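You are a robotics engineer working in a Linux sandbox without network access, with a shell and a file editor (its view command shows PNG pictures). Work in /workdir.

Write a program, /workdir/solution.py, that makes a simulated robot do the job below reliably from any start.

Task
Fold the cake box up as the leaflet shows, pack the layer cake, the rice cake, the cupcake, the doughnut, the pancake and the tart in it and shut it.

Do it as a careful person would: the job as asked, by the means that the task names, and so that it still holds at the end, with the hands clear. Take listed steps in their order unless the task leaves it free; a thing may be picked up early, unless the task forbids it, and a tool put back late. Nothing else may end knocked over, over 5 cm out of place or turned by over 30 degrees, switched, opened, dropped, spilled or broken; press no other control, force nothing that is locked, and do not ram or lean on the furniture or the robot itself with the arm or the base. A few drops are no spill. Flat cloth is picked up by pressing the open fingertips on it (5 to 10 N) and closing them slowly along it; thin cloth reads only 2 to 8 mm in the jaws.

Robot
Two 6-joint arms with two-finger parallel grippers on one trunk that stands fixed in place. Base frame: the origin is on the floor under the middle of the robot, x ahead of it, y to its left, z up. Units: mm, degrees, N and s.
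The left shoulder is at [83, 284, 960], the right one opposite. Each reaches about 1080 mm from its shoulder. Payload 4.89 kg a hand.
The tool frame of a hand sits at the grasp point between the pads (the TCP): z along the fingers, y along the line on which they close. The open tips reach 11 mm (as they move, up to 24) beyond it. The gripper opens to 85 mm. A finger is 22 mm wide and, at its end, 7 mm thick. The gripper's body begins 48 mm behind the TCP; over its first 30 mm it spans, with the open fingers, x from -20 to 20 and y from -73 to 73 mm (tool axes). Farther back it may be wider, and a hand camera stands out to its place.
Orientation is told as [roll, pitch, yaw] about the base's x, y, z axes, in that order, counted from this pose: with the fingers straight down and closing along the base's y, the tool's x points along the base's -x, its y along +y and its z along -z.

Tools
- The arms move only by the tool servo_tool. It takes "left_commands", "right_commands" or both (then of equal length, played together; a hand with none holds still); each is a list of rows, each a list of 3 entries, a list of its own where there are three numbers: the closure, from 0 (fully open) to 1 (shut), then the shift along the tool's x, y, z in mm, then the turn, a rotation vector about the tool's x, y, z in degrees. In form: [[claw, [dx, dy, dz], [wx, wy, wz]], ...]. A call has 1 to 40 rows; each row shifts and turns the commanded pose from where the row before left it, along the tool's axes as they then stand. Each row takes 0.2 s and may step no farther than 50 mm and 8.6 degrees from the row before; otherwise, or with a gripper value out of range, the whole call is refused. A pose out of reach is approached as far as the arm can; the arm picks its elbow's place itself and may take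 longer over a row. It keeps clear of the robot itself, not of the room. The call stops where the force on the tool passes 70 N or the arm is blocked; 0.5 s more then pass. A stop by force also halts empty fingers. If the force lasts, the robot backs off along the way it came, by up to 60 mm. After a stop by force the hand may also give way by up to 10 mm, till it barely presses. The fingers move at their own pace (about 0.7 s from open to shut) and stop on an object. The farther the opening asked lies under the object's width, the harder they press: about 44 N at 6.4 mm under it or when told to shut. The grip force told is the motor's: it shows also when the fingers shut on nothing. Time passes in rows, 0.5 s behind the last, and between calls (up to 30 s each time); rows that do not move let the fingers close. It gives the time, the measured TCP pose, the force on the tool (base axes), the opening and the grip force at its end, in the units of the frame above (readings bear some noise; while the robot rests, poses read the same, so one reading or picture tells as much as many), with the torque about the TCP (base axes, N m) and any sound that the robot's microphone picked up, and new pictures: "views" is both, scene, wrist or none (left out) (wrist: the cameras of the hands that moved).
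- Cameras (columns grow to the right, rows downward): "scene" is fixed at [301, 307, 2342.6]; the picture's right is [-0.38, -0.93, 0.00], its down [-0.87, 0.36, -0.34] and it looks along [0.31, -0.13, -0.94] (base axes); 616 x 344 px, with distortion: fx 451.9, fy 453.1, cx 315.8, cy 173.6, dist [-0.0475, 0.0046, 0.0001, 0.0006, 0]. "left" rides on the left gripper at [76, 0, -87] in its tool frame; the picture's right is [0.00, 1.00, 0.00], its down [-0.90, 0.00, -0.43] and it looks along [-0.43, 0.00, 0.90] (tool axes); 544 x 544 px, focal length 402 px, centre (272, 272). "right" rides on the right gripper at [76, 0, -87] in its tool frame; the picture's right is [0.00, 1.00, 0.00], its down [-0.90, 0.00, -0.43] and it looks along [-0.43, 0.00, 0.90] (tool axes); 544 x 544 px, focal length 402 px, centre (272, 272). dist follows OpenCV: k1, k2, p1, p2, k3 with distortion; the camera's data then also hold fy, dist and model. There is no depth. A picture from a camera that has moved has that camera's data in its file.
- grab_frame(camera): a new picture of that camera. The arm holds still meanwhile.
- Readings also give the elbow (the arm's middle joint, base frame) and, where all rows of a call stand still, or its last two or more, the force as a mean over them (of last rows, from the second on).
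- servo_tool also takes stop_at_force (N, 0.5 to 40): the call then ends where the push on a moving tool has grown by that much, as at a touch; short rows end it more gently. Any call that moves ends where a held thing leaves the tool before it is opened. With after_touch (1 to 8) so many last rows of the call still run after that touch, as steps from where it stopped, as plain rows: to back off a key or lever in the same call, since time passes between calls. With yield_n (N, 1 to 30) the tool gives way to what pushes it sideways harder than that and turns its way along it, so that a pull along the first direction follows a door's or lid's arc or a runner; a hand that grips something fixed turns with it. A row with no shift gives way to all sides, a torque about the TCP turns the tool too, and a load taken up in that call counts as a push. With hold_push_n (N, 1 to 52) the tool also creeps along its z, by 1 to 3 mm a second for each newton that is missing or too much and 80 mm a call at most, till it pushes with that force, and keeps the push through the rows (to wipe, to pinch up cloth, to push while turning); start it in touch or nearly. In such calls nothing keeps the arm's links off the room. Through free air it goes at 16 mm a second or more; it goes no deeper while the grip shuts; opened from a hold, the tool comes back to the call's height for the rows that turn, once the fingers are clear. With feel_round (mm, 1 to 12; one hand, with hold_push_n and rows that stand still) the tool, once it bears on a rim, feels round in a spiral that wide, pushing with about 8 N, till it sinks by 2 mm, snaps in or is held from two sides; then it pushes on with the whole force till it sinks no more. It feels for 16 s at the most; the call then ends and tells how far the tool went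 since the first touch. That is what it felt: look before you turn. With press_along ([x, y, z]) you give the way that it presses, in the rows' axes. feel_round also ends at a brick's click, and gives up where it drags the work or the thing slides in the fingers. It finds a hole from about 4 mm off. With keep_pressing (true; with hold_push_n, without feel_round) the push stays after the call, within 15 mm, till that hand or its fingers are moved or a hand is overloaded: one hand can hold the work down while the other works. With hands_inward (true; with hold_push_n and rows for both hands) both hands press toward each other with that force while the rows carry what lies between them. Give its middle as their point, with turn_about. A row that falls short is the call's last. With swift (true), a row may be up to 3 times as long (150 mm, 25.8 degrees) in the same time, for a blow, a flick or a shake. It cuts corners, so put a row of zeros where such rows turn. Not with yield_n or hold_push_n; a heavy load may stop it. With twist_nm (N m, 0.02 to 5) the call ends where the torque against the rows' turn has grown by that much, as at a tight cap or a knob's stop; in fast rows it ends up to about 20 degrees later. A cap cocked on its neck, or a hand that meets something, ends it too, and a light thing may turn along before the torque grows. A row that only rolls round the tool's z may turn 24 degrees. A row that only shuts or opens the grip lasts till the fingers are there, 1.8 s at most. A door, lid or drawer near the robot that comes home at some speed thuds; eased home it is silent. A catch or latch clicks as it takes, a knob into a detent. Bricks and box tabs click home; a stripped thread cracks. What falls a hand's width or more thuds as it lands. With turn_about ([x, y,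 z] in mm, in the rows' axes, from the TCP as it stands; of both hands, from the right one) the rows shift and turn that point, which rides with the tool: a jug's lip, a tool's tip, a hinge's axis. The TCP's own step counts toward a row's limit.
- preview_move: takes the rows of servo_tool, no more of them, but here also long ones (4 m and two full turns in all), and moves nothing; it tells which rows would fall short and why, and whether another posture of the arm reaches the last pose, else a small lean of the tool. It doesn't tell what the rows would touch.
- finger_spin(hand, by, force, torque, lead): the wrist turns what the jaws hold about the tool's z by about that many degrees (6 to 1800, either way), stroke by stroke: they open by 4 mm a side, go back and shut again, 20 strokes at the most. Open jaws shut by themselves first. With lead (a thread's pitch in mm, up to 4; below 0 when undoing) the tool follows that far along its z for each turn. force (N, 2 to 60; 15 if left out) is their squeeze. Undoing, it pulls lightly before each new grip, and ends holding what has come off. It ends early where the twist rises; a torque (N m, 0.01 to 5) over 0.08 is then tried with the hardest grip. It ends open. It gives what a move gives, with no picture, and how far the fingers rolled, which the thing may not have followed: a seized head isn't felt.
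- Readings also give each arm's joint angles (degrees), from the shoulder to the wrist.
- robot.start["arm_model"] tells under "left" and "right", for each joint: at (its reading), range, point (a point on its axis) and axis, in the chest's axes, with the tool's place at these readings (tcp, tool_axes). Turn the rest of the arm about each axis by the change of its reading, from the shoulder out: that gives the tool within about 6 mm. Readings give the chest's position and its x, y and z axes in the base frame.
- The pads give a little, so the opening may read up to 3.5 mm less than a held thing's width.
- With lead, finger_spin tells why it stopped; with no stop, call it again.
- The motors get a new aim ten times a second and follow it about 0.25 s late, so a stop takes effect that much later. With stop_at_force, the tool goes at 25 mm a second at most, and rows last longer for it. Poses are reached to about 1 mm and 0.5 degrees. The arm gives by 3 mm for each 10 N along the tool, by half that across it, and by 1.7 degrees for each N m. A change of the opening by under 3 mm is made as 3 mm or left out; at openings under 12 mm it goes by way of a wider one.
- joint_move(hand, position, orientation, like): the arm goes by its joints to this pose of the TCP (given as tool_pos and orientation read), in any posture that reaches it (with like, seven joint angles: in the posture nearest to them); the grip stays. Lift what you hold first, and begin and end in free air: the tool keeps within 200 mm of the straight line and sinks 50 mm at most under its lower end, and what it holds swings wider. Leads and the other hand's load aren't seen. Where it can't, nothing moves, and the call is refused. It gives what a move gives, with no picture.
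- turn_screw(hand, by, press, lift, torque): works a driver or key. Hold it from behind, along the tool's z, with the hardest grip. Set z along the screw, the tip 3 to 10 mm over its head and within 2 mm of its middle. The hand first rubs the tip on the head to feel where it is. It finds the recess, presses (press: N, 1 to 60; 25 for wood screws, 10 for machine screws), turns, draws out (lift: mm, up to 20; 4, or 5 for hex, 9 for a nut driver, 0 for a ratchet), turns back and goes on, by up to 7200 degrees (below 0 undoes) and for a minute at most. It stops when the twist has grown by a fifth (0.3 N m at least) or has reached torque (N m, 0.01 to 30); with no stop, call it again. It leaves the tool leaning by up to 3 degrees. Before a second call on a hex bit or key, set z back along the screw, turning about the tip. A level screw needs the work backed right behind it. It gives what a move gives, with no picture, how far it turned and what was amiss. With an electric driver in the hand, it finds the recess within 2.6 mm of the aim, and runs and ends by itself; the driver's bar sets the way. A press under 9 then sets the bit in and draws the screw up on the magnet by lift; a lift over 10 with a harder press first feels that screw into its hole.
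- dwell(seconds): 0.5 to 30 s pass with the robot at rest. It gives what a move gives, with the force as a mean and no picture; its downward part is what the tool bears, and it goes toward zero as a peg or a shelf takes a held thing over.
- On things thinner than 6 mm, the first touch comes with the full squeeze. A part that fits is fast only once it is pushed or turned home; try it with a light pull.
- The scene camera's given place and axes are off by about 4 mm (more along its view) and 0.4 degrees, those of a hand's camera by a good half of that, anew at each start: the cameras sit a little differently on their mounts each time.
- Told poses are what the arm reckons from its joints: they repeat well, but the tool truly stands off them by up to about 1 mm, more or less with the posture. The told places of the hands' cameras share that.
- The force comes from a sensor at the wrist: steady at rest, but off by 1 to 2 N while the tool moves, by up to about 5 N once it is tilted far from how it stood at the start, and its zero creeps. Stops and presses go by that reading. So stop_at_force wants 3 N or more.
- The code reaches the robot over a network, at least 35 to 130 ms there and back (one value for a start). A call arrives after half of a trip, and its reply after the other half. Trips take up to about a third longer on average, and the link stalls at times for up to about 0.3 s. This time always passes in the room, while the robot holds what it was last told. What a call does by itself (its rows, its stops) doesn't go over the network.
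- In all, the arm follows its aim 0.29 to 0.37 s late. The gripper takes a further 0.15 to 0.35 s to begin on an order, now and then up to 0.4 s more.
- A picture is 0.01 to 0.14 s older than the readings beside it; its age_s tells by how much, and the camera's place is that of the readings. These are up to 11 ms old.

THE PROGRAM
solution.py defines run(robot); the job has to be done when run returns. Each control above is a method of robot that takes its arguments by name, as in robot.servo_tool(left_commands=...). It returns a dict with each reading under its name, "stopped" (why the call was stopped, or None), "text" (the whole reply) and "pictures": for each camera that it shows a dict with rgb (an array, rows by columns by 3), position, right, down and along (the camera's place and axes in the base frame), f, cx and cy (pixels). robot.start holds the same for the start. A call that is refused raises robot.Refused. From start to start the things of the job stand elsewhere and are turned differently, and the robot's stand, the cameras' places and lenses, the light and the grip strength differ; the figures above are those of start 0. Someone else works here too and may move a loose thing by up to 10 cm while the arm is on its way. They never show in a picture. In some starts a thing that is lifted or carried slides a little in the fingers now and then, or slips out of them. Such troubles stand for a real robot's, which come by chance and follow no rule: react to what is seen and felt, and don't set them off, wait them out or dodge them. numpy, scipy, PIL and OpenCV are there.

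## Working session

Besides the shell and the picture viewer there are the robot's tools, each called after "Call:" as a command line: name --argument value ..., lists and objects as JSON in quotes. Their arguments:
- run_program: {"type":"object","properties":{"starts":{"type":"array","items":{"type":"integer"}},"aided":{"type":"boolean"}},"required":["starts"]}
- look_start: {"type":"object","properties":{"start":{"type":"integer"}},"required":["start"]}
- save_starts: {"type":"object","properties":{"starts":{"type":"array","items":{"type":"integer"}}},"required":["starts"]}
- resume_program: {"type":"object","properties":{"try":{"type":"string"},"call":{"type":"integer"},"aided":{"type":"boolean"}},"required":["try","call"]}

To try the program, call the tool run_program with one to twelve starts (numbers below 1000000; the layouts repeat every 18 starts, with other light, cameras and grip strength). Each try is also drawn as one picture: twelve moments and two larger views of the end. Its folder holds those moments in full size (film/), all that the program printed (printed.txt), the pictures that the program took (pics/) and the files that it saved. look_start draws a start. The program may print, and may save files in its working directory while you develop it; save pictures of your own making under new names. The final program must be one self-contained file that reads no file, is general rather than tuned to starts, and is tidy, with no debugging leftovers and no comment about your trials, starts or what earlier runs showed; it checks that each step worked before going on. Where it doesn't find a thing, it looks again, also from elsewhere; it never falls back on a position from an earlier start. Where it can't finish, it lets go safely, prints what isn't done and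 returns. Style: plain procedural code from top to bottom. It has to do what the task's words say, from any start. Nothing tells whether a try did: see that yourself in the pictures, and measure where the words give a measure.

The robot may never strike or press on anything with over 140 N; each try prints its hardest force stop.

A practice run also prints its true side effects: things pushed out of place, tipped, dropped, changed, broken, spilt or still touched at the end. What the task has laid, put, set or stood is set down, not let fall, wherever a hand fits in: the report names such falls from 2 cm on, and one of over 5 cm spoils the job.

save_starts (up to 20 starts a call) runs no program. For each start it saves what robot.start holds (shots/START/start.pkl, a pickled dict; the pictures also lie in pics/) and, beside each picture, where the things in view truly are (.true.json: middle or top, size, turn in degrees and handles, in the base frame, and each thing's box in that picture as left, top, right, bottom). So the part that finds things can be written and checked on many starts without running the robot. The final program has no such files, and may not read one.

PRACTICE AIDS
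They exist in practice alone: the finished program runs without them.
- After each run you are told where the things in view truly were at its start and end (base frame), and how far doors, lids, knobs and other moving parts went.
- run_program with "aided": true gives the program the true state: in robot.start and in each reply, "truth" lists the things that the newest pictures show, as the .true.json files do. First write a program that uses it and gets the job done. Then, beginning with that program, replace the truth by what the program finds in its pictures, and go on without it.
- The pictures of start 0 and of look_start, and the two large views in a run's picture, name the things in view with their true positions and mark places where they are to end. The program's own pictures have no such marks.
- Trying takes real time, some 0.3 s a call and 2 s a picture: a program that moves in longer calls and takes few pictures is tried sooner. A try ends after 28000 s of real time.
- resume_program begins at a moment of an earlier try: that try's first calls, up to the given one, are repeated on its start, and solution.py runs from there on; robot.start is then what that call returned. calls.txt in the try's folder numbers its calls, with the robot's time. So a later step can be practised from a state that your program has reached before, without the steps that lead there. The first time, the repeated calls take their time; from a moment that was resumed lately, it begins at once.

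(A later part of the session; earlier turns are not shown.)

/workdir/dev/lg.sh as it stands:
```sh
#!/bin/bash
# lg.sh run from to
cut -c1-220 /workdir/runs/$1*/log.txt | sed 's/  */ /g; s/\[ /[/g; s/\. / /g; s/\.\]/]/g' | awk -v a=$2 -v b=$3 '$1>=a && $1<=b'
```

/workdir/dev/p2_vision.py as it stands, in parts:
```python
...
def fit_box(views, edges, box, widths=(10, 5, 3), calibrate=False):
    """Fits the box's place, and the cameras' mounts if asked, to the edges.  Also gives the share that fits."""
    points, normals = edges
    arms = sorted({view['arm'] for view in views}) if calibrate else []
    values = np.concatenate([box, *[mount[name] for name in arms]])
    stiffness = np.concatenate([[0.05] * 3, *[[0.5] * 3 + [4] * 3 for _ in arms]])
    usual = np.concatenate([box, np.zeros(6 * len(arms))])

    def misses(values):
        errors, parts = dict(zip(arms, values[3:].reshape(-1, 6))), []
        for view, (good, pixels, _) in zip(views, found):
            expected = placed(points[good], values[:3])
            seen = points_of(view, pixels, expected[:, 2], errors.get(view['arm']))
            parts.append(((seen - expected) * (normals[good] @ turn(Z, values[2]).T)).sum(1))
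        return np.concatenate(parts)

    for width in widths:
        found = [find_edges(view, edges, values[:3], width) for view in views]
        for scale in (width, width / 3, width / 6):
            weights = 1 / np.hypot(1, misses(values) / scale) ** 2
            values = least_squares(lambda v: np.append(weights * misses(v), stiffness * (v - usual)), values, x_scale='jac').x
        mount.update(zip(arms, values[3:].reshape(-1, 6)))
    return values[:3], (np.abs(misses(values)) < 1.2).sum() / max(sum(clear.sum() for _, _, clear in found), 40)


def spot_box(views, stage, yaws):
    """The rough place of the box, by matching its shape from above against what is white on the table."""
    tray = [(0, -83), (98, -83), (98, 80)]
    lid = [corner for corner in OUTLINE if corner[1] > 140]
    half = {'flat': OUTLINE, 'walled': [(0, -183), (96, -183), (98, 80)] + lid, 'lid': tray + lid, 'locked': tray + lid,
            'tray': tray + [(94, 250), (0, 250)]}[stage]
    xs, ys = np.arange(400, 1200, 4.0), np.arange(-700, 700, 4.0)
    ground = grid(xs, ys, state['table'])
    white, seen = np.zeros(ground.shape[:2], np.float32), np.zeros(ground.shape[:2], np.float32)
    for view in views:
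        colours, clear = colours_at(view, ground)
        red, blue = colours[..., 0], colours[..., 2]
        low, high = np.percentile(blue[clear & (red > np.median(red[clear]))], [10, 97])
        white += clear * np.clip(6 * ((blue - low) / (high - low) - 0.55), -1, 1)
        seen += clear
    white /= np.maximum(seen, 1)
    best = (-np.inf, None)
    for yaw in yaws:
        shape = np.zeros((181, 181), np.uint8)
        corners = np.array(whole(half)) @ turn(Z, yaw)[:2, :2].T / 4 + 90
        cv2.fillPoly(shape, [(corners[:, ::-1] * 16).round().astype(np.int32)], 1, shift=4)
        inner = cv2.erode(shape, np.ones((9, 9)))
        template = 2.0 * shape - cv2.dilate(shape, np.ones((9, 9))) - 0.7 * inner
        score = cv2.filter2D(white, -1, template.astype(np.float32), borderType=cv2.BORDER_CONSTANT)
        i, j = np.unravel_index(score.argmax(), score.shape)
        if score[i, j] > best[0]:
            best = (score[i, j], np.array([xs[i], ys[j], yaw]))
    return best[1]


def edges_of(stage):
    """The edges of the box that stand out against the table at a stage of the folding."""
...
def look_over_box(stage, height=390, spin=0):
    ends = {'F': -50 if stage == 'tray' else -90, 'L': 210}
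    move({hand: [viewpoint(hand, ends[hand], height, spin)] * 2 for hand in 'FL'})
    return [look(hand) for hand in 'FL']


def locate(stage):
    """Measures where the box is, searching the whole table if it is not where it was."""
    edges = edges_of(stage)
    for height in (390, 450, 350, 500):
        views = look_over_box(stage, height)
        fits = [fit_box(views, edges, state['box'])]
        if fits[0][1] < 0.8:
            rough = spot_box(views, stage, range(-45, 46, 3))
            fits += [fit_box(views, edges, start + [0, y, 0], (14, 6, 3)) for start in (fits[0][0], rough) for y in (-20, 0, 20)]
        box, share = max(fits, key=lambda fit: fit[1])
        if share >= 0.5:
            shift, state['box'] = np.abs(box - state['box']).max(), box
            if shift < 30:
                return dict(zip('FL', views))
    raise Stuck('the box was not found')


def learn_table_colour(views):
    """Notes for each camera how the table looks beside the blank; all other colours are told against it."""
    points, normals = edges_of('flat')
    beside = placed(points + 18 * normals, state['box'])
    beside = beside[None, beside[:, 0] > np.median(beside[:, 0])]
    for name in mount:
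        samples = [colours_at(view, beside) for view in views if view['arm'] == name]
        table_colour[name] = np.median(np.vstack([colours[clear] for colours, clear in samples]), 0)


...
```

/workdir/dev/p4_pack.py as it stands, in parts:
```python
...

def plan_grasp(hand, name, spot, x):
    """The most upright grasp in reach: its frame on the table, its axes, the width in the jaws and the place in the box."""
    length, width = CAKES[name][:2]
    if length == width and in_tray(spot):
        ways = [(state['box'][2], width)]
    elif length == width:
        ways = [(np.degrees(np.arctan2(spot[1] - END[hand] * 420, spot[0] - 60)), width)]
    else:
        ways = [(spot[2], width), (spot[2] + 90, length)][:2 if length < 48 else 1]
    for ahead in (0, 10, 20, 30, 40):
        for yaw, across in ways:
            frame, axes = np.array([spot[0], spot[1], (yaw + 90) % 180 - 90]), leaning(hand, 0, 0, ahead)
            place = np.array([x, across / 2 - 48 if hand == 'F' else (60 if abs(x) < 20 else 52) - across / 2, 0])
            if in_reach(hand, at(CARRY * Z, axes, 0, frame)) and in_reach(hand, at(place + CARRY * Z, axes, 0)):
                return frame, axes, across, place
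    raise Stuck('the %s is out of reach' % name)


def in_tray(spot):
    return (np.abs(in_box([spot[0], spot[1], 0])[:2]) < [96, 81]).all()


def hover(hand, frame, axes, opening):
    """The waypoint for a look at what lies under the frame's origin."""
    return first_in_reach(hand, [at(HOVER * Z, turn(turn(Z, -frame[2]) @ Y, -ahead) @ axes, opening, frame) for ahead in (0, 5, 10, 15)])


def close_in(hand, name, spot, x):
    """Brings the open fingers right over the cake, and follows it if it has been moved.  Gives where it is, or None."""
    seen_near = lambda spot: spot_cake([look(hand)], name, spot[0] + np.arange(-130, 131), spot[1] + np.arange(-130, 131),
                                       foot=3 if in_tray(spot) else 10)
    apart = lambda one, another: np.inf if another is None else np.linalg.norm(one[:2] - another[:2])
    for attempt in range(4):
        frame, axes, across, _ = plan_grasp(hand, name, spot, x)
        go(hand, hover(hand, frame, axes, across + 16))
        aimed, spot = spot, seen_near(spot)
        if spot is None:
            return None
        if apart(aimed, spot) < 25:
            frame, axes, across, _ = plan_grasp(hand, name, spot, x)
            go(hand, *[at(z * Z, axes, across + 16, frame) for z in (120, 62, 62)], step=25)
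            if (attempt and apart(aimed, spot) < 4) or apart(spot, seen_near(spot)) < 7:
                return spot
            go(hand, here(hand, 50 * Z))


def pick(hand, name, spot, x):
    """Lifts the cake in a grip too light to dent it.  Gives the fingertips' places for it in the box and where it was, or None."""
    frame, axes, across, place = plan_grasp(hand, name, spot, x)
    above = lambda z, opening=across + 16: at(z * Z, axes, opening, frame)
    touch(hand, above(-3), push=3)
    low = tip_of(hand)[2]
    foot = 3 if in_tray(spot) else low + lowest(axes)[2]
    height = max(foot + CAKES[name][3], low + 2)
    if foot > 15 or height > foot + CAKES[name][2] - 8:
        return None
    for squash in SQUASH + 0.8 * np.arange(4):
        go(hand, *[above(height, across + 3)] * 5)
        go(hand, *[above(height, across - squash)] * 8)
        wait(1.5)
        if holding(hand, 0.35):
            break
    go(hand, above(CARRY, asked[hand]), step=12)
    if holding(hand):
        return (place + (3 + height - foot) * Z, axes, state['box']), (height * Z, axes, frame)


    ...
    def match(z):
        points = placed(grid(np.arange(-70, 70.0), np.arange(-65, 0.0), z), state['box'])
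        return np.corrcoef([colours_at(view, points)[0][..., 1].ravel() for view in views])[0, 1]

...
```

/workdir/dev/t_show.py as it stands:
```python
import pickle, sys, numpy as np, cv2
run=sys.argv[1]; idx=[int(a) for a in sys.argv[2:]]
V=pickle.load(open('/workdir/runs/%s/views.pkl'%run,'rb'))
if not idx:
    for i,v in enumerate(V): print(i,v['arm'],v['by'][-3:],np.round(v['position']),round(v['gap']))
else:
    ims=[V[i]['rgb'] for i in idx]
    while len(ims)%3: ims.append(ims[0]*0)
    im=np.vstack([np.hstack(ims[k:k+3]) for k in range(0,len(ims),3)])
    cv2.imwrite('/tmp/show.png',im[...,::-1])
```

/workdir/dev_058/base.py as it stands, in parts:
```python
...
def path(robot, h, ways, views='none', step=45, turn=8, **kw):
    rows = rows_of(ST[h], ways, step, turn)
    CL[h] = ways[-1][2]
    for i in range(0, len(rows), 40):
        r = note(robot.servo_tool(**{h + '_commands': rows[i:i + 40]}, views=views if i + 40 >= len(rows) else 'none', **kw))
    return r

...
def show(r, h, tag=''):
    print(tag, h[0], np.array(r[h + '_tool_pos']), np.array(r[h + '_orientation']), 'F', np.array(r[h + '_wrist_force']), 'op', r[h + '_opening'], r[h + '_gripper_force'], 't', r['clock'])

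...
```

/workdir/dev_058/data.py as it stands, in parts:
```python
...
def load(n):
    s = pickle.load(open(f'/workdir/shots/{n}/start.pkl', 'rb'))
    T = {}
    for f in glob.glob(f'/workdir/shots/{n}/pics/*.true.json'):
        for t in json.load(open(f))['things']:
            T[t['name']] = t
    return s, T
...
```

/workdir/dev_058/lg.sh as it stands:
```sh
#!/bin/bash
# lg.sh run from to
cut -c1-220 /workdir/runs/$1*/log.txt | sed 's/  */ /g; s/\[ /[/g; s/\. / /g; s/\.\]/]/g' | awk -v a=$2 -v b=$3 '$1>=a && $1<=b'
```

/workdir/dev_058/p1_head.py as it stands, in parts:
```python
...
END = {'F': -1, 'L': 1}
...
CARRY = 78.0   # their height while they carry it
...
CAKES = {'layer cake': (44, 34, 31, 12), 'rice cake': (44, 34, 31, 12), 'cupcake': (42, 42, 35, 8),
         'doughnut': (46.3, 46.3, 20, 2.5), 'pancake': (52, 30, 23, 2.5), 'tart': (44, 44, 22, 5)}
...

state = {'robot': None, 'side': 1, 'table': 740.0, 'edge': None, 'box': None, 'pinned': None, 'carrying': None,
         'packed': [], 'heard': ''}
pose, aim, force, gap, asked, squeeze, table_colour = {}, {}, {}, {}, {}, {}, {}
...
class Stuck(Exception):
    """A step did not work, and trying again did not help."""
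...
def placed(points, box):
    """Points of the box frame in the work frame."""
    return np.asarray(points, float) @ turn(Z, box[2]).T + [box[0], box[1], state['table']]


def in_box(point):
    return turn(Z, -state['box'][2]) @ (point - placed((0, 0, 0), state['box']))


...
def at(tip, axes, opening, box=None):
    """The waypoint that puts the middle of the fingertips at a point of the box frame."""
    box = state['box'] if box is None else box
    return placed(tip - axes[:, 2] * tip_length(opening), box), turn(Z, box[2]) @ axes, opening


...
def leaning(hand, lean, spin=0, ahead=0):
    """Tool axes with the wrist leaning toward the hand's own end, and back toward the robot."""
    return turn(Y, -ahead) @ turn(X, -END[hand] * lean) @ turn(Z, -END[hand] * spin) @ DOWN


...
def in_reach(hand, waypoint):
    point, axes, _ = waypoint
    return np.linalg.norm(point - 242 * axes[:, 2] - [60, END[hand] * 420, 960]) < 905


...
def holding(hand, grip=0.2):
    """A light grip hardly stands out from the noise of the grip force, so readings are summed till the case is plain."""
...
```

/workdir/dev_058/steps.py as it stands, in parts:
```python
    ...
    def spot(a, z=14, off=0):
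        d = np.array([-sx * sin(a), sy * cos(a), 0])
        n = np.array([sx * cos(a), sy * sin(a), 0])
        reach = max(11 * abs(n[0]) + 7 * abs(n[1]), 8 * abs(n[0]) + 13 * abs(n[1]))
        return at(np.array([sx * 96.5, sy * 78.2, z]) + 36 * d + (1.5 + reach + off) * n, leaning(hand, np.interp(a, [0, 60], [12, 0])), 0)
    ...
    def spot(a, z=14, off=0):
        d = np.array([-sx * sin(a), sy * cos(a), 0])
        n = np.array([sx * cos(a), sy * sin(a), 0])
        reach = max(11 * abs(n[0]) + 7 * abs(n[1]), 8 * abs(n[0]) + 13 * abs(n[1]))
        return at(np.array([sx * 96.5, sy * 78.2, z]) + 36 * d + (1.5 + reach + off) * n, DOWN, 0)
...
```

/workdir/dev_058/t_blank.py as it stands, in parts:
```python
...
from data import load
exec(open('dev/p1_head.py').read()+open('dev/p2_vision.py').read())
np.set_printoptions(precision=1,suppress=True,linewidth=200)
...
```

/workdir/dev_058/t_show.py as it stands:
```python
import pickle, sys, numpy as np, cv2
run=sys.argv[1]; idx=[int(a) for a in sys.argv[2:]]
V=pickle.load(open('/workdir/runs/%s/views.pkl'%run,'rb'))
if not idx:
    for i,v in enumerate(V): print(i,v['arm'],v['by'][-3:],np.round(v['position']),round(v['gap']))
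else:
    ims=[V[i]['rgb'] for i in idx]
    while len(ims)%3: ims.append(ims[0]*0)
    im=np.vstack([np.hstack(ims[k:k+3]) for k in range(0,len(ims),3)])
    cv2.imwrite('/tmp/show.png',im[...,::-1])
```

```bash
cd /workdir; dev/lg.sh 059_start71 343 392 | cut -c1-170; python3 dev/t_show.py 059_start71 | sed -n '68,84p'; python3 - <<'EOF'
import pickle, cv2, numpy as np
V=pickle.load(open('/workdir/runs/059_start71/views.pkl','rb')); W=pickle.load(open('/workdir/runs/059_start73/views.pkl','rb'))
k=[i for i,v in enumerate(V) if v['by'][-1]=='pack_cake'][5]
ims=[V[k]['rgb'],V[k+1]['rgb'],V[k+3]['rgb'],W[67]['rgb'],W[72]['rgb'],W[73]['rgb']]
cv2.imwrite('/tmp/show.png',np.vstack([np.hstack(ims[:3]),np.hstack(ims[3:])])[...,::-1])
EOF
```

```text
343 773.7 carry/pick [708 -81 0] F[-14.9 -329.6 291.7][1 1.5 1 ] g84.8/0.0 L[164.8 619.2 77.6][-0.5 -0 -0.4] g42.5/0.4 fw=89 iw=94 lfe=90 lf=49 rfe=90 wt=85
344 774.9 holding/wait [708 -81 0] F[-14.9 -329.5 291.6][1.1 1.5 0.9] g84.8/0.0 L[164.8 619.3 77.3][-0 0.3 -0.4] g42.5/0.3 fw=89 iw=94 lfe=90 lf=49 rfe=90 wt=85
345 776.0 holding/wait [708 -81 0] F[-14.9 -329.5 291.6][1 1.3 0.9] g84.8/0.2 L[164.8 619.2 77.3][-0.6 0.2 -0.1] g42.5/1.0 fw=89 iw=94 lfe=90 lf=49 rfe=90 wt=85
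346 780.2 carry/set_down [708 -81 0] F[-14.7 -329.6 291.6][0.5 0.7 0.6] g84.8/0.0 L[73 39.8 77.9][-0.2 0.5 -0.2] g42.0/0.0 bw=38 fw=89 iw=94 lbe=95 lfe=90 llw=100 ls=89 w
347 781.3 holding/wait [708 -81 0] F[-14.8 -329.4 291.7][0.7 0.8 0.8] g84.8/0.0 L[73 39.8 77.9][-0.3 0.4 -0.3] g42.0/0.0 bw=38 fw=89 iw=94 lbe=95 lfe=90 llw=100 ls=89 wt=
348 782.4 holding/wait [708 -81 0] F[-14.8 -329.4 291.7][0.7 0.6 0.5] g84.8/0.0 L[73 39.8 78 ][-0.5 0.4 0.1] g42.0/0.1 bw=38 fw=89 iw=94 lbe=95 lfe=90 llw=100 ls=89 wt=85
349 783.6 holding/wait [708 -81 0] F[-14.8 -329.4 291.6][0.5 0.6 0.6] g84.8/0.1 L[73 39.8 77.9][-0.5 0.5 -0.4] g42.0/0.0 bw=38 fw=89 iw=94 lbe=95 lfe=90 llw=100 ls=89 wt=
350 784.7 holding/wait [708 -81 0] F[-14.8 -329.4 291.6][0.8 0.8 0.6] g84.8/0.1 L[73 39.8 78 ][-0.5 0.5 -0.1] g42.0/0.1 bw=38 fw=89 iw=94 lbe=95 lfe=90 llw=100 ls=89 wt=8
351 785.8 holding/wait [708 -81 0] F[-14.8 -329.4 291.6][0.5 0.7 0.6] g84.8/0.1 L[73 39.8 78 ][-0.3 0.4 -0.2] g42.0/0.1 bw=38 fw=89 iw=94 lbe=95 lfe=90 llw=100 ls=89 wt=8
352 786.9 holding/wait [708 -81 0] F[-14.8 -329.4 291.7][0.6 0.8 0.5] g84.8/0.2 L[73 39.8 78 ][-0.5 0.4 -0.1] g42.0/0.0 bw=38 fw=89 iw=94 lbe=95 lfe=90 llw=100 ls=89 wt=8
353 788.1 holding/wait [708 -81 0] F[-14.8 -329.4 291.7][0.6 0.8 0.7] g84.8/0.2 L[73 39.8 78 ][-0.6 0.3 -0.3] g42.0/0.0 bw=38 fw=89 iw=94 lbe=95 lfe=90 llw=100 ls=89 wt=8
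354 789.2 holding/wait [708 -81 0] F[-14.8 -329.4 291.6][0.8 0.8 0.6] g84.8/0.0 L[73 39.8 78 ][-0.6 0.6 -0.3] g42.0/0.2 bw=38 fw=89 iw=94 lbe=95 lfe=90 llw=100 ls=89 wt=8
355 790.3 holding/wait [708 -81 0] F[-14.8 -329.4 291.6][0.7 0.8 0.6] g84.8/0.1 L[73 39.8 78 ][-0.5 0.7 -0.3] g42.0/0.0 bw=38 fw=89 iw=94 lbe=95 lfe=90 llw=100 ls=89 wt=8
356 791.5 holding/wait [708 -81 0] F[-14.8 -329.4 291.6][0.8 0.6 1 ] g84.8/0.1 L[73 39.8 78 ][-0.8 0.5 0 ] g42.0/0.0 bw=38 fw=89 iw=94 lbe=95 lfe=90 llw=100 ls=89 wt=85
357 793.7 pack_cake/carry [708 -81 0] F[-14.8 -329.5 291.6][0.5 0.8 0.6] g84.8/0.1 L[73 39.8 79.3][-0.4 0.4 0 ] g50.0/0.0 bw=38 fw=89 iw=94 lbe=95 lfe=90 llw=100 ls=89 wt
358 795.3 pack_cake/carry [708 -81 0] F[-14.9 -329.5 291.7][0.5 0.7 0.8] g84.8/0.2 L[72.9 40 123.8][-0.7 -0.2 0.4] g50.0/0.0 bw=38 iw=94 lbe=95 lfe=90 llw=100 ls=89 wt=85
359 797.2 pack_cakes/pack_cake [708 -81 0] F[-14.8 -329.5 291.7][0.7 1.2 0.6] g84.8/0.2 L[72.8 40.1 162.5][-0.4 0.1 -0.6] g60.0/0.1 bw=38 iw=94 lbe=95 lfe=90 llw=100 ls=8
361 799.8 locate/look_over_ [708 -81 0] F[-16.1 -49.2 291.6][0.3 0.7 0.6] g84.8/0.0 L[-15.9 210.3 291.9][-0.6 0.3 0.1] g84.8/0.1 fw=89 iw=94 llw=100 lf=49 rfe=90 rlw=100 
364 803.0 find_cake/survey [708 -81 0] F[-44.7 -297.9 388.7][1.1 1.1 0.8] g84.8/0.1 L[-47.1 462.2 388.6][0.4 0.5 0 ] g84.8/0.0 fw=89 iw=94 lf=49 rfe=90 rlw=100 wt=85
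367 805.8 find_cake/survey [708 -81 0] F[16.3 -437.9 388.2][0.6 0.8 0.4] g84.8/0.0 L[12.9 601.9 389 ][-0.4 0.4 -0.3] g84.8/0.1 lf=49
370 809.6 find_cake/survey [708 -81 0] F[14.8 -157.7 388 ][1.1 -0.1 0.3] g84.8/0.0 L[13.7 322 388.3][-0.4 -0 0.4] g84.8/0.1 fw=89 iw=94 lfe=90 llw=100 lf=49 rlw=100 wt=85
373 813.5 find_cake/survey [708 -81 0] F[-144.1 -368.5 388.7][0.5 1.2 0.3] g84.8/0.1 L[-147.1 531.1 388.5][-0 0.2 0 ] g84.8/0.1 lf=49
376 817.9 find_cake/survey [708 -81 0] F[-85.4 -58.5 389 ][1 1.2 0.4] g84.8/0.1 L[-85.3 221.6 388.8][0.1 0.6 0.2] g84.8/0.0 iw=94 llw=100 lf=49 rfe=90 rlw=100 rs=89 wt=85
379 822.4 pack_cakes/pack_cake [708 -81 0] F[-14.6 -330.4 291.5][0.6 1.2 0.2] g84.8/0.1 L[-85.3 221.8 388.8][-0.4 -0 0 ] g84.8/0.1 fw=89 iw=94 llw=100 lf=49 rlw=100 wt=85
380 825.0 pack_cake/close_in [708 -81 0] F[-14.5 -330.7 291.4][0.7 1.3 1 ] g84.8/0.1 L[121 76.4 159.7][-0.2 0.1 0.3] g60.0/0.0 bw=38 lbe=95 lfe=90 llw=100 ls=89 lf=49 wt=
382 827.2 pack_cake/close_in [708 -81 0] F[-14.5 -330.6 291.4][0.6 1.3 1.2] g84.8/0.0 L[123.2 72.8 62 ][-0.4 0.5 0.5] g60.0/0.0 bw=38 iw=94 lbe=95 lfe=90 llw=100 ls=89 wt
384 828.6 pack_cake/close_in [708 -81 0] F[-14.6 -330.6 291.4][0.8 1.4 1.5] g84.8/0.1 L[122.3 72.8 111.7][-0.9 -0 -0.4] g60.0/0.1 bw=38 lbe=95 lfe=90 llw=100 ls=89 lf=49 
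385 829.9 pack_cake/close_in [708 -81 0] F[-14.6 -330.6 291.3][0.7 1.3 1.4] g84.8/0.0 L[122.4 72.9 159.3][-0.6 0.5 -0.6] g60.0/0.1 bw=38 lbe=95 lfe=90 llw=100 ls=89 lf=49
387 832.1 pack_cake/close_in [708 -81 0] F[-14.5 -330.6 291.4][1 1 1.5] g84.8/0.1 L[122.6 72.7 61.8][-0.4 0.7 0.2] g60.0/0.2 bw=38 iw=94 lbe=95 lfe=90 llw=100 ls=89 wt=85
388 834.0 pick/touch [708 -81 0] F[-14.6 -330.6 291.4][0.7 1.1 1.3] g84.8/0.0 L[122.5 72.8 49.1][-0.3 0.2 1 ] g60.0/0.2 bw=38 iw=94 lbe=95 lfe=90 llw=100 ls=89 wt=85
389 835.7 pack_cake/carry [708 -81 0] F[-14.6 -330.6 291.4][0.7 1.2 1.2] g84.8/0.0 L[122.6 72.7 94 ][-0.6 0.2 -0.3] g60.0/0.1 bw=38 iw=94 lbe=95 lfe=90 llw=100 ls=89 wt=8
390 837.1 pack_cakes/pack_cake [708 -81 0] F[-14.6 -330.6 291.4][0.6 1.1 1.2] g84.8/0.1 L[122.6 72.8 160.1][-0.5 0.3 -0.2] g60.0/0.1 bw=38 lbe=95 lfe=90 llw=100 ls=89 lf=
392 840.6 locate/look_over_ [708 -81 0] F[-14.9 -51.4 290.9][0.2 0.2 0.7] g84.8/0.0 L[-14.5 210.8 291.6][-0.2 0.1 -0.3] g84.8/0.1 fw=89 iw=94 llw=100 lf=49 rfe=90 rlw=100
67 left ['pack_cake', 'locate', 'look_over_box'] [ 615. -132. 1130.] 85
68 right ['pack_cake', 'locate', 'look_over_box'] [ 616.  128. 1131.] 85
69 left ['pack_cake', 'find_cake', 'survey'] [ 576. -381. 1218.] 85
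70 right ['pack_cake', 'find_cake', 'survey'] [ 575.  381. 1218.] 85
71 left ['pack_cake', 'find_cake', 'survey'] [ 636. -521. 1218.] 85
72 right ['pack_cake', 'find_cake', 'survey'] [ 635.  520. 1219.] 85
73 left ['pack_cake', 'find_cake', 'survey'] [ 635. -241. 1218.] 85
74 right ['pack_cake', 'find_cake', 'survey'] [ 636.  241. 1218.] 85
75 left ['pack_cake', 'find_cake', 'survey'] [ 476. -451. 1218.] 85
76 right ['pack_cake', 'find_cake', 'survey'] [ 476.  450. 1219.] 85
77 left ['pack_cake', 'find_cake', 'survey'] [ 536. -141. 1218.] 85
78 right ['pack_cake', 'find_cake', 'survey'] [ 536.  140. 1219.] 85
79 right ['pack_cake', 'close_in', '<lambda>'] [ 762.   31. 1005.] 60
80 right ['pack_cake', 'close_in', '<lambda>'] [764.  28. 908.] 60
81 right ['pack_cake', 'close_in', '<lambda>'] [ 763.   28. 1006.] 60
82 right ['run', 'pack_cakes', 'pack_cake'] [ 763.   28. 1006.] 60
83 left ['pack_cake', 'locate', 'look_over_box'] [ 616. -134. 1129.] 85
```

View /tmp/show.png

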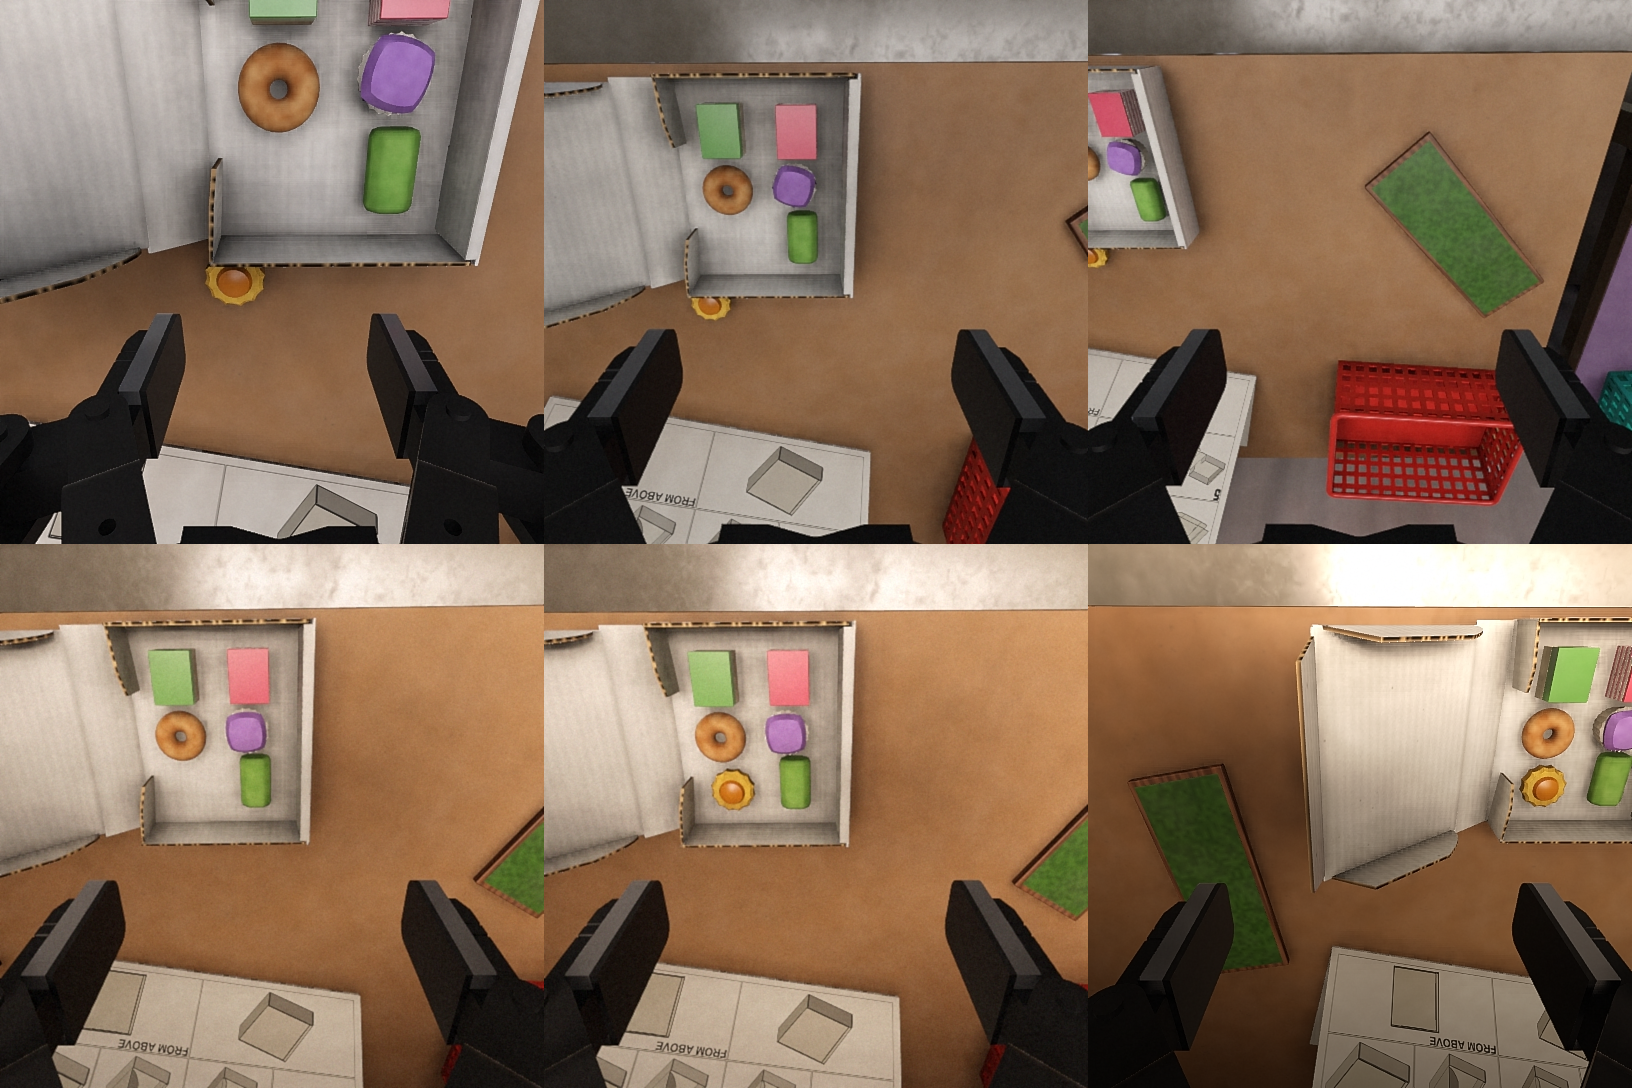

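```bash
cd /workdir; python3 - <<'EOF'
import glob,re,collections,numpy as np
D=collections.defaultdict(list)
for f in sorted(glob.glob('runs/05[89]*/trace.txt')):
    L=open(f).read().split('\n')
    for i,l in enumerate(L):
        m=re.match(r'pick #\d+ (.*?) [FL] \(.*gap([\d.]+) sq([\d.]+)',l)
        if m:
            sq=[float(x) for k in L[i-2:i+4] for x in re.findall(r'^holding.*sq([\d.]+)',k)]
            D[m.group(1)].append((float(m.group(2)),round(np.mean(sq),1)))
for k,v in D.items(): print(k,sorted((a,float(b)) for a,b in v))
EOF
cat > dev/t_tray.py <<'EOF'
import pickle, glob, sys, numpy as np, cv2
from multiprocessing import Pool
sys.path.insert(0,'/workdir/dev')
from t_eval import src, load
def job(path):
    G={}; exec(src,G); G['cv2'].setNumThreads(1)
    V=pickle.load(open(path,'rb')); out=[]
    for i,v in enumerate(V[:-1]):
        if v['by'][-2:]!=['locate','look_over_box'] or V[i+1]['by']!=v['by'] or v['arm']!=('right' if v['side']>0 else 'left'): continue
        if not set(v['by'])&{'pack_cake','pack_cakes','shut_lid','push_onto_table','crease_wings_and_flap'}: continue
        t=V[i+1]['truth']['cake box']
        true=np.array([t['centre'][0],t['centre'][1]*v['side'],(v['side']*t['yaw']+90)%180-90],float)
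        if abs(v['position'][0]-true[0]+90)>40: continue
        ws=[load(u,G) for u in V[i:i+2]]
        box,share=G['fit_box'](ws,G['edges_of']('tray'),v['box'])
        out.append((path.split('/')[-2],i,v['by'][-3],np.round(v['box']-true,1),np.round(box-true,1),round(float(share),2)))
    return out
if __name__=='__main__':
    paths=[p for p in sorted(glob.glob('/workdir/runs/*/views.pkl')) if p.split('/')[-2][:3] in ('056','058','059')]
    with Pool(2) as P: R=sum(P.map(job,paths),[])
    print(len(R),np.percentile([r[5] for r in R],[0,1,5,25,50,75,100]),np.percentile(np.abs([r[4] for r in R]),[50,90,99,100],axis=0))
    for r in sorted(R,key=lambda r:r[5])[:25]: print(r)
EOF
time python3 dev/t_tray.py
```

```text
layer cake [(30.7, 1.8), (30.8, 1.5), (31.2, 1.2), (31.2, 1.3), (31.2, 1.5), (31.2, 1.6), (31.3, 1.8), (31.3, 1.9), (32.1, 1.0), (32.3, 1.2), (32.4, 1.0), (32.4, 1.3), (32.5, 1.0), (32.5, 1.0), (32.5, 1.1), (32.8, 0.8), (32.8, 0.9), (32.8, 1.0), (32.8, 1.0), (32.8, 1.1), (32.8, 1.1), (32.9, 1.0), (32.9, 1.0), (32.9, 1.2)]
rice cake [(30.7, 2.1), (31.2, 1.4), (31.2, 1.4), (31.2, 1.5), (31.3, 1.7), (31.6, 1.0), (32.3, 1.1), (32.3, 1.2), (32.3, 1.2), (32.4, 1.2), (32.5, 1.0), (32.5, 1.2), (32.5, 1.2), (32.8, 0.6), (32.8, 1.1), (32.8, 1.1), (32.8, 1.2), (32.8, 1.2), (32.8, 1.3), (32.9, 1.2), (33.2, 0.7), (40.9, 1.2), (42.1, 0.8)]
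cupcake [(38.7, 1.1), (38.8, 1.4), (38.9, 1.2), (39.1, 1.4), (39.4, 0.7), (39.5, 1.5), (39.5, 1.5), (39.6, 0.9), (39.6, 1.4), (40.3, 0.6), (40.3, 0.7), (40.3, 0.9), (40.4, 0.9), (40.5, 0.7), (40.5, 0.8), (40.6, 0.7), (40.6, 0.7), (40.6, 0.9), (40.8, 0.6), (40.8, 0.9), (40.8, 1.0), (40.8, 1.1), (40.9, 0.5)]
doughnut [(42.9, 1.0), (43.1, 1.3), (43.5, 1.3), (44.0, 1.4), (44.1, 1.1), (44.1, 1.4), (44.5, 0.7), (44.7, 1.0), (44.7, 1.0), (44.8, 0.8), (44.8, 0.8), (44.8, 1.1), (44.9, 0.8), (44.9, 1.0), (44.9, 1.0), (44.9, 1.4), (45.1, 1.0), (45.2, 1.0), (45.2, 1.2), (45.4, 1.3), (45.5, 1.2), (45.6, 1.7), (45.6, 1.8)]
pancake [(26.7, 1.8), (26.9, 0.6), (27.1, 1.5), (27.2, 1.9), (27.3, 2.0), (27.3, 2.1), (27.6, 0.7), (28.3, 0.8), (28.3, 0.8), (28.3, 1.0), (28.3, 1.1), (28.4, 0.8), (28.7, 1.0), (28.7, 1.0), (28.8, 0.7), (28.8, 0.9), (28.8, 1.0), (28.8, 1.0), (28.8, 1.1), (28.8, 1.2), (28.9, 0.9), (28.9, 1.0), (28.9, 1.0)]
tart [(40.8, 1.3), (40.9, 0.9), (41.1, 1.5), (41.5, 1.1), (42.0, 0.7), (42.0, 0.8), (42.0, 1.1), (42.1, 0.8), (42.1, 1.1), (42.3, 0.8), (42.4, 0.7), (42.4, 0.9), (42.4, 1.0), (42.4, 1.1), (42.5, 0.4), (42.5, 0.8), (42.5, 0.8), (42.5, 1.0), (42.8, 0.8), (42.8, 0.8), (42.9, 0.7), (43.2, 0.9), (43.3, 0.8)]
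359 [0.65 0.71 0.76 0.85 0.89 0.91 0.99] [[0.9   0.5   0.3  ]
 [1.8   1.5   0.6  ]
 [2.342 2.2   0.8  ]
 [2.9   2.5   0.8  ]]
('058_start39', 30, 'push_onto_table', array([0.7, 4.8, 0.5]), array([-0.6,  0. ,  0.5]), 0.65)
('058_start39', 46, 'pack_cake', array([-0.5,  0.2,  0.4]), array([-0.5, -0.2,  0.2]), 0.7)
('059_start39', 30, 'push_onto_table', array([0.1, 5.2, 0.5]), array([-0.9,  0.8,  0.2]), 0.7)
('059_start39', 27, 'hold', array([1.1, 7.1, 0.7]), array([-0.8,  0.5,  0.5]), 0.71)
('059_start39', 56, 'pack_cake', array([-0.9,  0.3,  0.8]), array([-0.9,  0.5,  0.8]), 0.71)
('058_start39', 27, 'hold', array([3. , 6.4, 1.1]), array([-0.2,  0.5,  0.5]), 0.72)
('059_start39', 71, 'pack_cake', array([-0.4,  0.1,  0.5]), array([-0.4,  0.1,  0.4]), 0.72)
('059_start39', 40, 'pack_cakes', array([-1. ,  0.7,  0.8]), array([-0.7,  0.3,  0.8]), 0.73)
('059_start39', 66, 'pack_cake', array([-1. ,  1.3,  0.8]), array([-0.4,  0.1,  0.5]), 0.73)
('059_start72', 30, 'push_onto_table', array([ 0.3, 10.3, -0.1]), array([-1.8, -0.3,  0.2]), 0.73)
('056_start14', 46, 'pack_cake', array([-0.2, -0.5, -0.3]), array([ 0. , -0.6, -0.3]), 0.74)
('059_start39', 73, 'shut_lid', array([-0.4,  0.1,  0.4]), array([-0.4,  0.2,  0.4]), 0.74)
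('056_start16', 30, 'push_onto_table', array([0.1, 4.7, 0.1]), array([-1.4,  0.3, -0.3]), 0.75)
('058_start42', 67, 'pack_cake', array([-1.3,  0.4,  0.2]), array([-1.2,  0.5,  0.2]), 0.75)
('059_start71', 52, 'pack_cake', array([-1.9, -0.4,  0.2]), array([-1.5, -0.5,  0.2]), 0.75)
('059_start72', 27, 'hold', array([-0.4,  6.2,  0.2]), array([-1.8, -0.4, -0.1]), 0.75)
('056_start16', 27, 'hold', array([0., 7., 0.]), array([-1.8,  0.4,  0.1]), 0.76)
('058_start39', 54, 'pack_cake', array([-0.5, -0.2,  0.2]), array([-0.4, -0.2,  0.2]), 0.76)
('058_start39', 72, 'pack_cake', array([-0.7, -0. ,  0.2]), array([-0.9, -0.5,  0.2]), 0.76)
('059_start72', 58, 'pack_cake', array([-1.8, -0.8, -0.7]), array([-1.8, -0.6, -0.4]), 0.76)
('059_start72', 70, 'shut_lid', array([-1.7, -1. , -0.7]), array([-1.4, -0.9, -0.7]), 0.76)
('059_start73', 62, 'pack_cake', array([-1.1,  0.2,  0.6]), array([-1.3,  0.3,  0.6]), 0.76)
('056_start16', 36, 'pack_cakes', array([-1.6,  0.1,  0.2]), array([-1.8,  0.7,  0.1]), 0.77)
('056_start16', 41, 'pack_cake', array([-1.8,  0.7,  0.1]), array([-1.5,  0.1,  0.2]), 0.77)
('058_start42', 69, 'shut_lid', array([-1.2,  0.5,  0.2]), array([-1. ,  0.5,  0.1]), 0.77)
real	0m7.202s
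user	0m10.908s
sys	0m2.220s
```

```bash
cd /workdir; cat > /tmp/a.py <<'EOF'
import pickle, sys, numpy as np
sys.path.insert(0,'/workdir/dev')
from t_eval import src, load
G={}; exec(src,G)
V=pickle.load(open('/workdir/runs/059_start73/views.pkl','rb'))
ws=[load(u,G) for u in V[72:74]]; e=G['edges_of']('tray'); b=V[72]['box']
f=G['fit_box'](ws,e,b); print(f,len(e[0]))
r=G['spot_box'](ws,'tray',range(-45,46,3)); print(r)
for s in (f[0],r):
    for y in (-20,0,20):
        g=G['fit_box'](ws,e,s+[0,y,0],(14,6,3)); print(g,[int(G['find_edges'](w,e,g[0],3)[2].sum()) for w in ws])
EOF
python3 /tmp/a.py
```

```text
(array([ 7.06099294e+02, -7.03194603e+01, -7.13901809e-02]), np.float64(0.7987421383647799)) 115
[ 500. -260.    0.]
(array([ 7.06036448e+02, -9.03193997e+01, -5.52414512e-02]), np.float64(0.47651006711409394)) [115, 34]
(array([ 7.06068613e+02, -7.03189605e+01, -5.47688048e-02]), np.float64(0.7987421383647799)) [115, 44]
(array([ 7.06180918e+02, -5.71092022e+01, -5.38188349e-02]), np.float64(0.5449101796407185)) [115, 52]
(array([ 5.05073429e+02, -2.80006344e+02, -7.16428598e-02]), np.float64(0.75)) [30, 0]
(array([ 5.05085670e+02, -2.60003354e+02, -3.77841220e-02]), np.float64(0.875)) [35, 0]
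(array([ 5.05082356e+02, -2.40000296e+02, -3.33246708e-03]), np.float64(0.9)) [36, 0]
```

```bash
cd /workdir; python3 - <<'EOF'
p='dev/p2_vision.py'; s=open(p).read()
old="""    return values[:3], (np.abs(misses(values)) < 1.2).sum() / max(sum(clear.sum() for _, _, clear in found), 40)
"""
new="""    in_sight = max(sum(clear.sum() for _, _, clear in found), 0.75 * len(points) if len(views) > 1 else 40)
    return values[:3], (np.abs(misses(values)) < 1.2).sum() / in_sight
"""
assert old in s; s=s.replace(old,new)
old="""    white /= np.maximum(seen, 1)
"""
new="""    white *= (xs[:, None] > state['edge']) / np.maximum(seen, 1)
"""
assert old in s; s=s.replace(old,new)
old=s[s.index("def locate(stage)"):s.index("def learn_table_colour")]
new='''def locate(stage):
    """Measures where the box is, searching the whole table if it is not where it was."""
    edges, last = edges_of(stage), state['box']
    shift = lambda box: np.abs(box - state['box']).max()
    for height in (390, 450, 350, 500, 420):
        views = look_over_box(stage, height)
        fits = [fit_box(views, edges, state['box'])]
        if fits[0][1] < 0.8:
            rough = spot_box(views, stage, range(-45, 46, 3))
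            fits += [fit_box(views, edges, start + [0, y, 0], (14, 6, 3)) for start in (fits[0][0], rough) for y in (-20, 0, 20)]
        box, share = max(fits, key=lambda fit: fit[1] - 0.1 * (shift(fit[0]) > 30))
        settled = share >= 0.5 and shift(box) < 30
        state['box'] = box if share >= 0.5 else last
        if settled:
            return dict(zip('FL', views))
    raise Stuck('the box was not found')


'''
s=s.replace(old,new); open(p,'w').write(s)
p='dev/p1_head.py'; s=open(p).read()
s=s.replace("'edge': None, 'box'","'edge': 0.0, 'box'"); open(p,'w').write(s)
p='dev/p4_pack.py'; s=open(p).read()
old=s[s.index("def plan_grasp"):s.index("def hover")]
new='''def in_tray(spot):
    return (np.abs(in_box([spot[0], spot[1], 0])[:2]) < [96, 81]).all()


def finger_room(frame, across):
    """How far the open fingers stay from the box's walls and lid, and from the cakes in it."""
    corners = [(u, side * (across / 2 + v), 0) for u in (-11, 11) for v in (8, 21) for side in (-1, 1)]
    x, y, _ = np.array([in_box(corner) for corner in placed(corners, frame)]).T
    walls = np.minimum(95 - np.abs(x), 73 - np.abs(y)) if in_tray(frame) else np.maximum(np.abs(x) - 98, np.abs(y - 83) - 167)
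    return np.min([walls] + [np.hypot(x - place[0], y - place[1]) - 20 for place in state['packed']])


def plan_grasp(hand, name, spot, x):
    """The most upright grasp with room and in reach: its frame on the table, its axes, the width in the jaws and the place in the box."""
    length, width = CAKES[name][:2]
    if length == width:
        outward = np.degrees(np.arctan2(spot[1] - END[hand] * 420, spot[0] - 60))
        ways = [(yaw, width) for yaw in (outward, *(state['box'][2] + np.array([0, 85, -85, 45, -45])))]
    else:
        ways = [(spot[2], width), (spot[2] + 90, length)]
    grasps = []
    for ahead in (0, 10, 20, 30, 40):
        for yaw, across in ways:
            frame, axes = np.array([spot[0], spot[1], (yaw + 90) % 180 - 90]), leaning(hand, 0, 0, ahead)
            place = np.array([x, across / 2 - 48 if hand == 'F' else (60 if abs(x) < 20 else 52) - across / 2, 0])
            if in_reach(hand, at(CARRY * Z, axes, 0, frame)) and in_reach(hand, at(place + CARRY * Z, axes, 0)):
                grasps.append((frame, axes, across, place))
    if not grasps:
        raise Stuck('the %s is out of reach' % name)
    return max(grasps, key=lambda grasp: min(finger_room(grasp[0], grasp[2]), 10 if grasp[2] < 48 else -1))


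'''
s=s.replace(old,new).replace("holding(hand, 0.35)","holding(hand, 0.55)"); open(p,'w').write(s)
EOF
python3 /tmp/a.py; python3 - <<'EOF'
import glob,re,numpy as np
for f in sorted(glob.glob('/workdir/runs/05[14689]*/log.txt')):
    prev=None
    for l in open(f):
        m=re.match(r'(\d+) [\d.]+ (\S*) \[(.*?)\]',l)
        if not m: continue
        b=np.array(m.group(3).split(),float)
        if prev is not None and prev.any() and np.abs(np.abs(b)-np.abs(prev))[:2].max()>15 and 'slide' not in m.group(2) and 'push_onto' not in m.group(2): print(f.split('/')[-2],m.group(1),m.group(2),prev,b)
        prev=b
EOF
```

```text
(array([ 7.06099294e+02, -7.03194603e+01, -7.13901809e-02]), np.float64(0.7987421383647799)) 115
[ 500. -260.    0.]
(array([ 7.06036448e+02, -9.03193997e+01, -5.52414512e-02]), np.float64(0.47651006711409394)) [115, 34]
(array([ 7.06068613e+02, -7.03189605e+01, -5.47688048e-02]), np.float64(0.7987421383647799)) [115, 44]
(array([ 7.06180918e+02, -5.71092022e+01, -5.38188349e-02]), np.float64(0.5449101796407185)) [115, 52]
(array([ 5.05073429e+02, -2.80006344e+02, -7.16428598e-02]), np.float64(0.34782608695652173)) [30, 0]
(array([ 5.05085670e+02, -2.60003354e+02, -3.77841220e-02]), np.float64(0.4057971014492754)) [35, 0]
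(array([ 5.05082356e+02, -2.40000296e+02, -3.33246708e-03]), np.float64(0.41739130434782606)) [36, 0]
056_start0 154 hold/touch [646. -52.   0.] [646. -35.   0.]
056_start0 188 crease_win/touch [648. -39.   0.] [648. -55.   0.]
056_start1 158 hold/touch [646. -69.   0.] [646. -52.   0.]
056_start1 192 crease_win/touch [647. -57.   0.] [647. -73.   0.]
056_start11 167 hold/touch [645. -57.  -1.] [646. -40.  -1.]
056_start14 163 hold/touch [652. -70.  -1.] [652. -53.  -1.]
056_start14 197 crease_win/touch [653. -59.  -1.] [653. -75.  -1.]
056_start15 163 hold/touch [644. -68.  -1.] [645. -51.  -1.]
056_start15 197 crease_win/touch [646. -55.  -2.] [646. -71.  -2.]
056_start16 161 hold/touch [644. -59.  -1.] [644. -42.  -1.]
056_start16 195 crease_win/touch [645. -47.  -1.] [645. -63.  -1.]
056_start17 167 hold/touch [649. -68.   0.] [649. -51.   0.]
056_start17 201 crease_win/touch [649. -61.   0.] [649. -77.   0.]
056_start9 178 hold/touch [648. -46.  -1.] [648. -30.  -1.]
058_start38 158 hold/touch [700. -89.  -1.] [700. -73.  -1.]
058_start38 192 crease_win/touch [701. -81.  -1.] [701. -97.  -1.]
058_start39 156 hold/touch [642. -50.  -1.] [643. -33.  -1.]
058_start40 178 hold/touch [647. -60.  -1.] [647. -43.  -1.]
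058_start40 212 crease_win/touch [647. -50.  -1.] [647. -66.  -1.]
058_start41 158 hold/touch [647. -74.   0.] [647. -58.   0.]
058_start41 192 crease_win/touch [648. -62.   0.] [648. -78.   0.]
058_start42 156 hold/touch [644. -54.   0.] [645. -38.   0.]
058_start42 190 crease_win/touch [646. -43.   0.] [646. -59.   0.]
058_start43 178 hold/touch [644. -45.   0.] [644. -28.   0.]
058_start43 212 crease_win/touch [646. -36.   0.] [646. -52.   0.]
058_start44 157 hold/touch [747. -51.  -2.] [748. -34.  -2.]
058_start44 191 crease_win/touch [749. -40.  -2.] [749. -56.  -2.]
058_start46 154 hold/touch [701. -20.  -2.] [702.  -3.  -2.]
058_start46 188 crease_win/touch [703.  -7.  -2.] [702. -23.  -2.]
058_start48 157 hold/touch [646. -58.  -1.] [646. -41.  -1.]
058_start48 191 crease_win/touch [646. -49.  -1.] [646. -65.  -1.]
058_start49 155 hold/touch [644. -53.   0.] [644. -36.  -1.]
058_start49 189 crease_win/touch [646. -43.   0.] [646. -59.   0.]
058_start56 158 hold/touch [698. -79.   0.] [698. -63.   0.]
058_start56 192 crease_win/touch [699. -68.   0.] [699. -84.   0.]
058_start62 158 hold/touch [746. -53.  -2.] [747. -37.  -2.]
058_start62 192 crease_win/touch [748. -41.  -2.] [748. -57.  -2.]
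059_start39 155 hold/touch [643. -51.   0.] [643. -35.   0.]
059_start39 189 crease_win/touch [645. -39.   0.] [645. -55.   0.]
059_start63 180 hold/touch [646. -45.   0.] [646. -29.   0.]
059_start63 214 crease_win/touch [648. -33.   0.] [648. -49.   0.]
059_start64 162 hold/touch [694. -22.   0.] [694.  -6.   0.]
059_start65 167 hold/touch [645. -60.  -1.] [646. -44.  -1.]
059_start65 201 crease_win/touch [647. -50.  -1.] [646. -66.  -1.]
059_start66 161 hold/touch [642. -55.  -2.] [642. -39.  -2.]
059_start66 195 crease_win/touch [642. -43.  -2.] [642. -59.  -2.]
059_start67 155 hold/touch [647. -52.   0.] [647. -36.   0.]
059_start67 189 crease_win/touch [648. -45.   0.] [647. -61.   0.]
059_start68 167 hold/touch [647. -67.  -1.] [647. -49.  -1.]
059_start68 201 crease_win/touch [649. -54.  -1.] [648. -70.  -1.]
059_start69 156 hold/touch [643. -81.   0.] [644. -64.   0.]
059_start69 190 crease_win/touch [645. -68.   0.] [645. -84.   0.]
059_start70 155 hold/touch [646. -62.   0.] [646. -45.   0.]
059_start70 189 crease_win/touch [646. -54.   0.] [646. -70.   0.]
059_start71 159 hold/touch [649. -72.   0.] [650. -56.  -1.]
059_start72 156 hold/touch [645. -56.  -1.] [645. -39.  -1.]
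059_start72 190 crease_win/touch [646. -49.  -1.] [646. -65.  -1.]
059_start73 158 hold/touch [649. -65.   0.] [650. -48.   0.]
```

```bash
cd /workdir; cat dev/res.py; tail -1 runs/059_start71/states.txt; grep "pack_cake\|seen" runs/059_start71/trace.txt | head -20
```

```text
def resumed(robot):
    state['robot'] = robot
    take_stock(robot.start)
    bring_blank_to_edge(); fold_sides_and_ears(); lock_front(); raise_lid(); crease_wings_and_flap(); push_onto_table()
    locate('tray'); tip_lid_over(); tuck_flap(); wait(3); print(lid_is_shut())
STATE after push_onto_table call 203 t None {'side': -1, 'edge': 599.6, 'box': [706.0, -80.4, 0.2], 'mount': {'left': [-0.62, 1.66, -3.72, 0.18, -0.19, -0.01], 'right': [-1.09, 0.69, -1.37, -0.12, -0.12, 0.11]}, 'table': {'left': [124.0, 90.0, 62.0], 'right': [111.0, 80.0, 55.0]}}
  seen layer [ 878.6 -561.    42. ] err[-1.4 -1. ] yaw0 0.97
  seen layer [ 878.6 -561.    42. ] err[-1.4 -1. ] yaw0 0.95
  seen layer [ 654.3 -112.7    0. ] err[-0.7 -1.7] yaw0 0.95
pack_cake #230 layer cake true(array([ 0.7,  1.6, 18. ]), 0, 180.0)
  seen rice  [864.6 367.  168. ] err[-0.4  0. ] yaw1 0.95
  seen rice  None 0.50
  seen rice  [864.6 367.  168. ] err[-0.4  0. ] yaw1 0.94
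  seen rice  [653.  -45.6   0. ] err[ 0.  -0.6] yaw0 0.95
pack_cake #254 rice cake true(array([-0. ,  0.6, 18. ]), 0, 180.0)
  seen cupca [ 812.6 -508.     0. ] err[-0.4  0. ] yaw-54 0.92
  seen cupca [ 812.6 -508.     0. ] err[-0.4  0. ] yaw-54 0.90
  seen cupca [ 701.6 -108.5    0. ] err[-0.4 -1.5] yaw-61 0.92
pack_cake #279 cupcake true(array([ 0.4,  1.5, 20. ]), 0, 119.0)
  seen dough [867.6 452.    0. ] err[-1.4  0. ] yaw1 0.96
  seen dough [866.6 452.    0. ] err[-2.4  0. ] yaw1 0.90
  seen dough [707.  -41.9   0. ] err[-2.   1.1] yaw2 0.94
pack_cake #305 doughnut true(array([ 1.9, -1.1, 13. ]), 0, -178.0)
  seen panca [ 745.6 -455.    39. ] err[-0.4  0. ] yaw0 0.94
  seen panca [ 746.6 -454.    39. ] err[0.6 1. ] yaw0 0.92
  seen panca [ 756.7 -114.9    0. ] err[-0.3  0.1] yaw0 0.88
```

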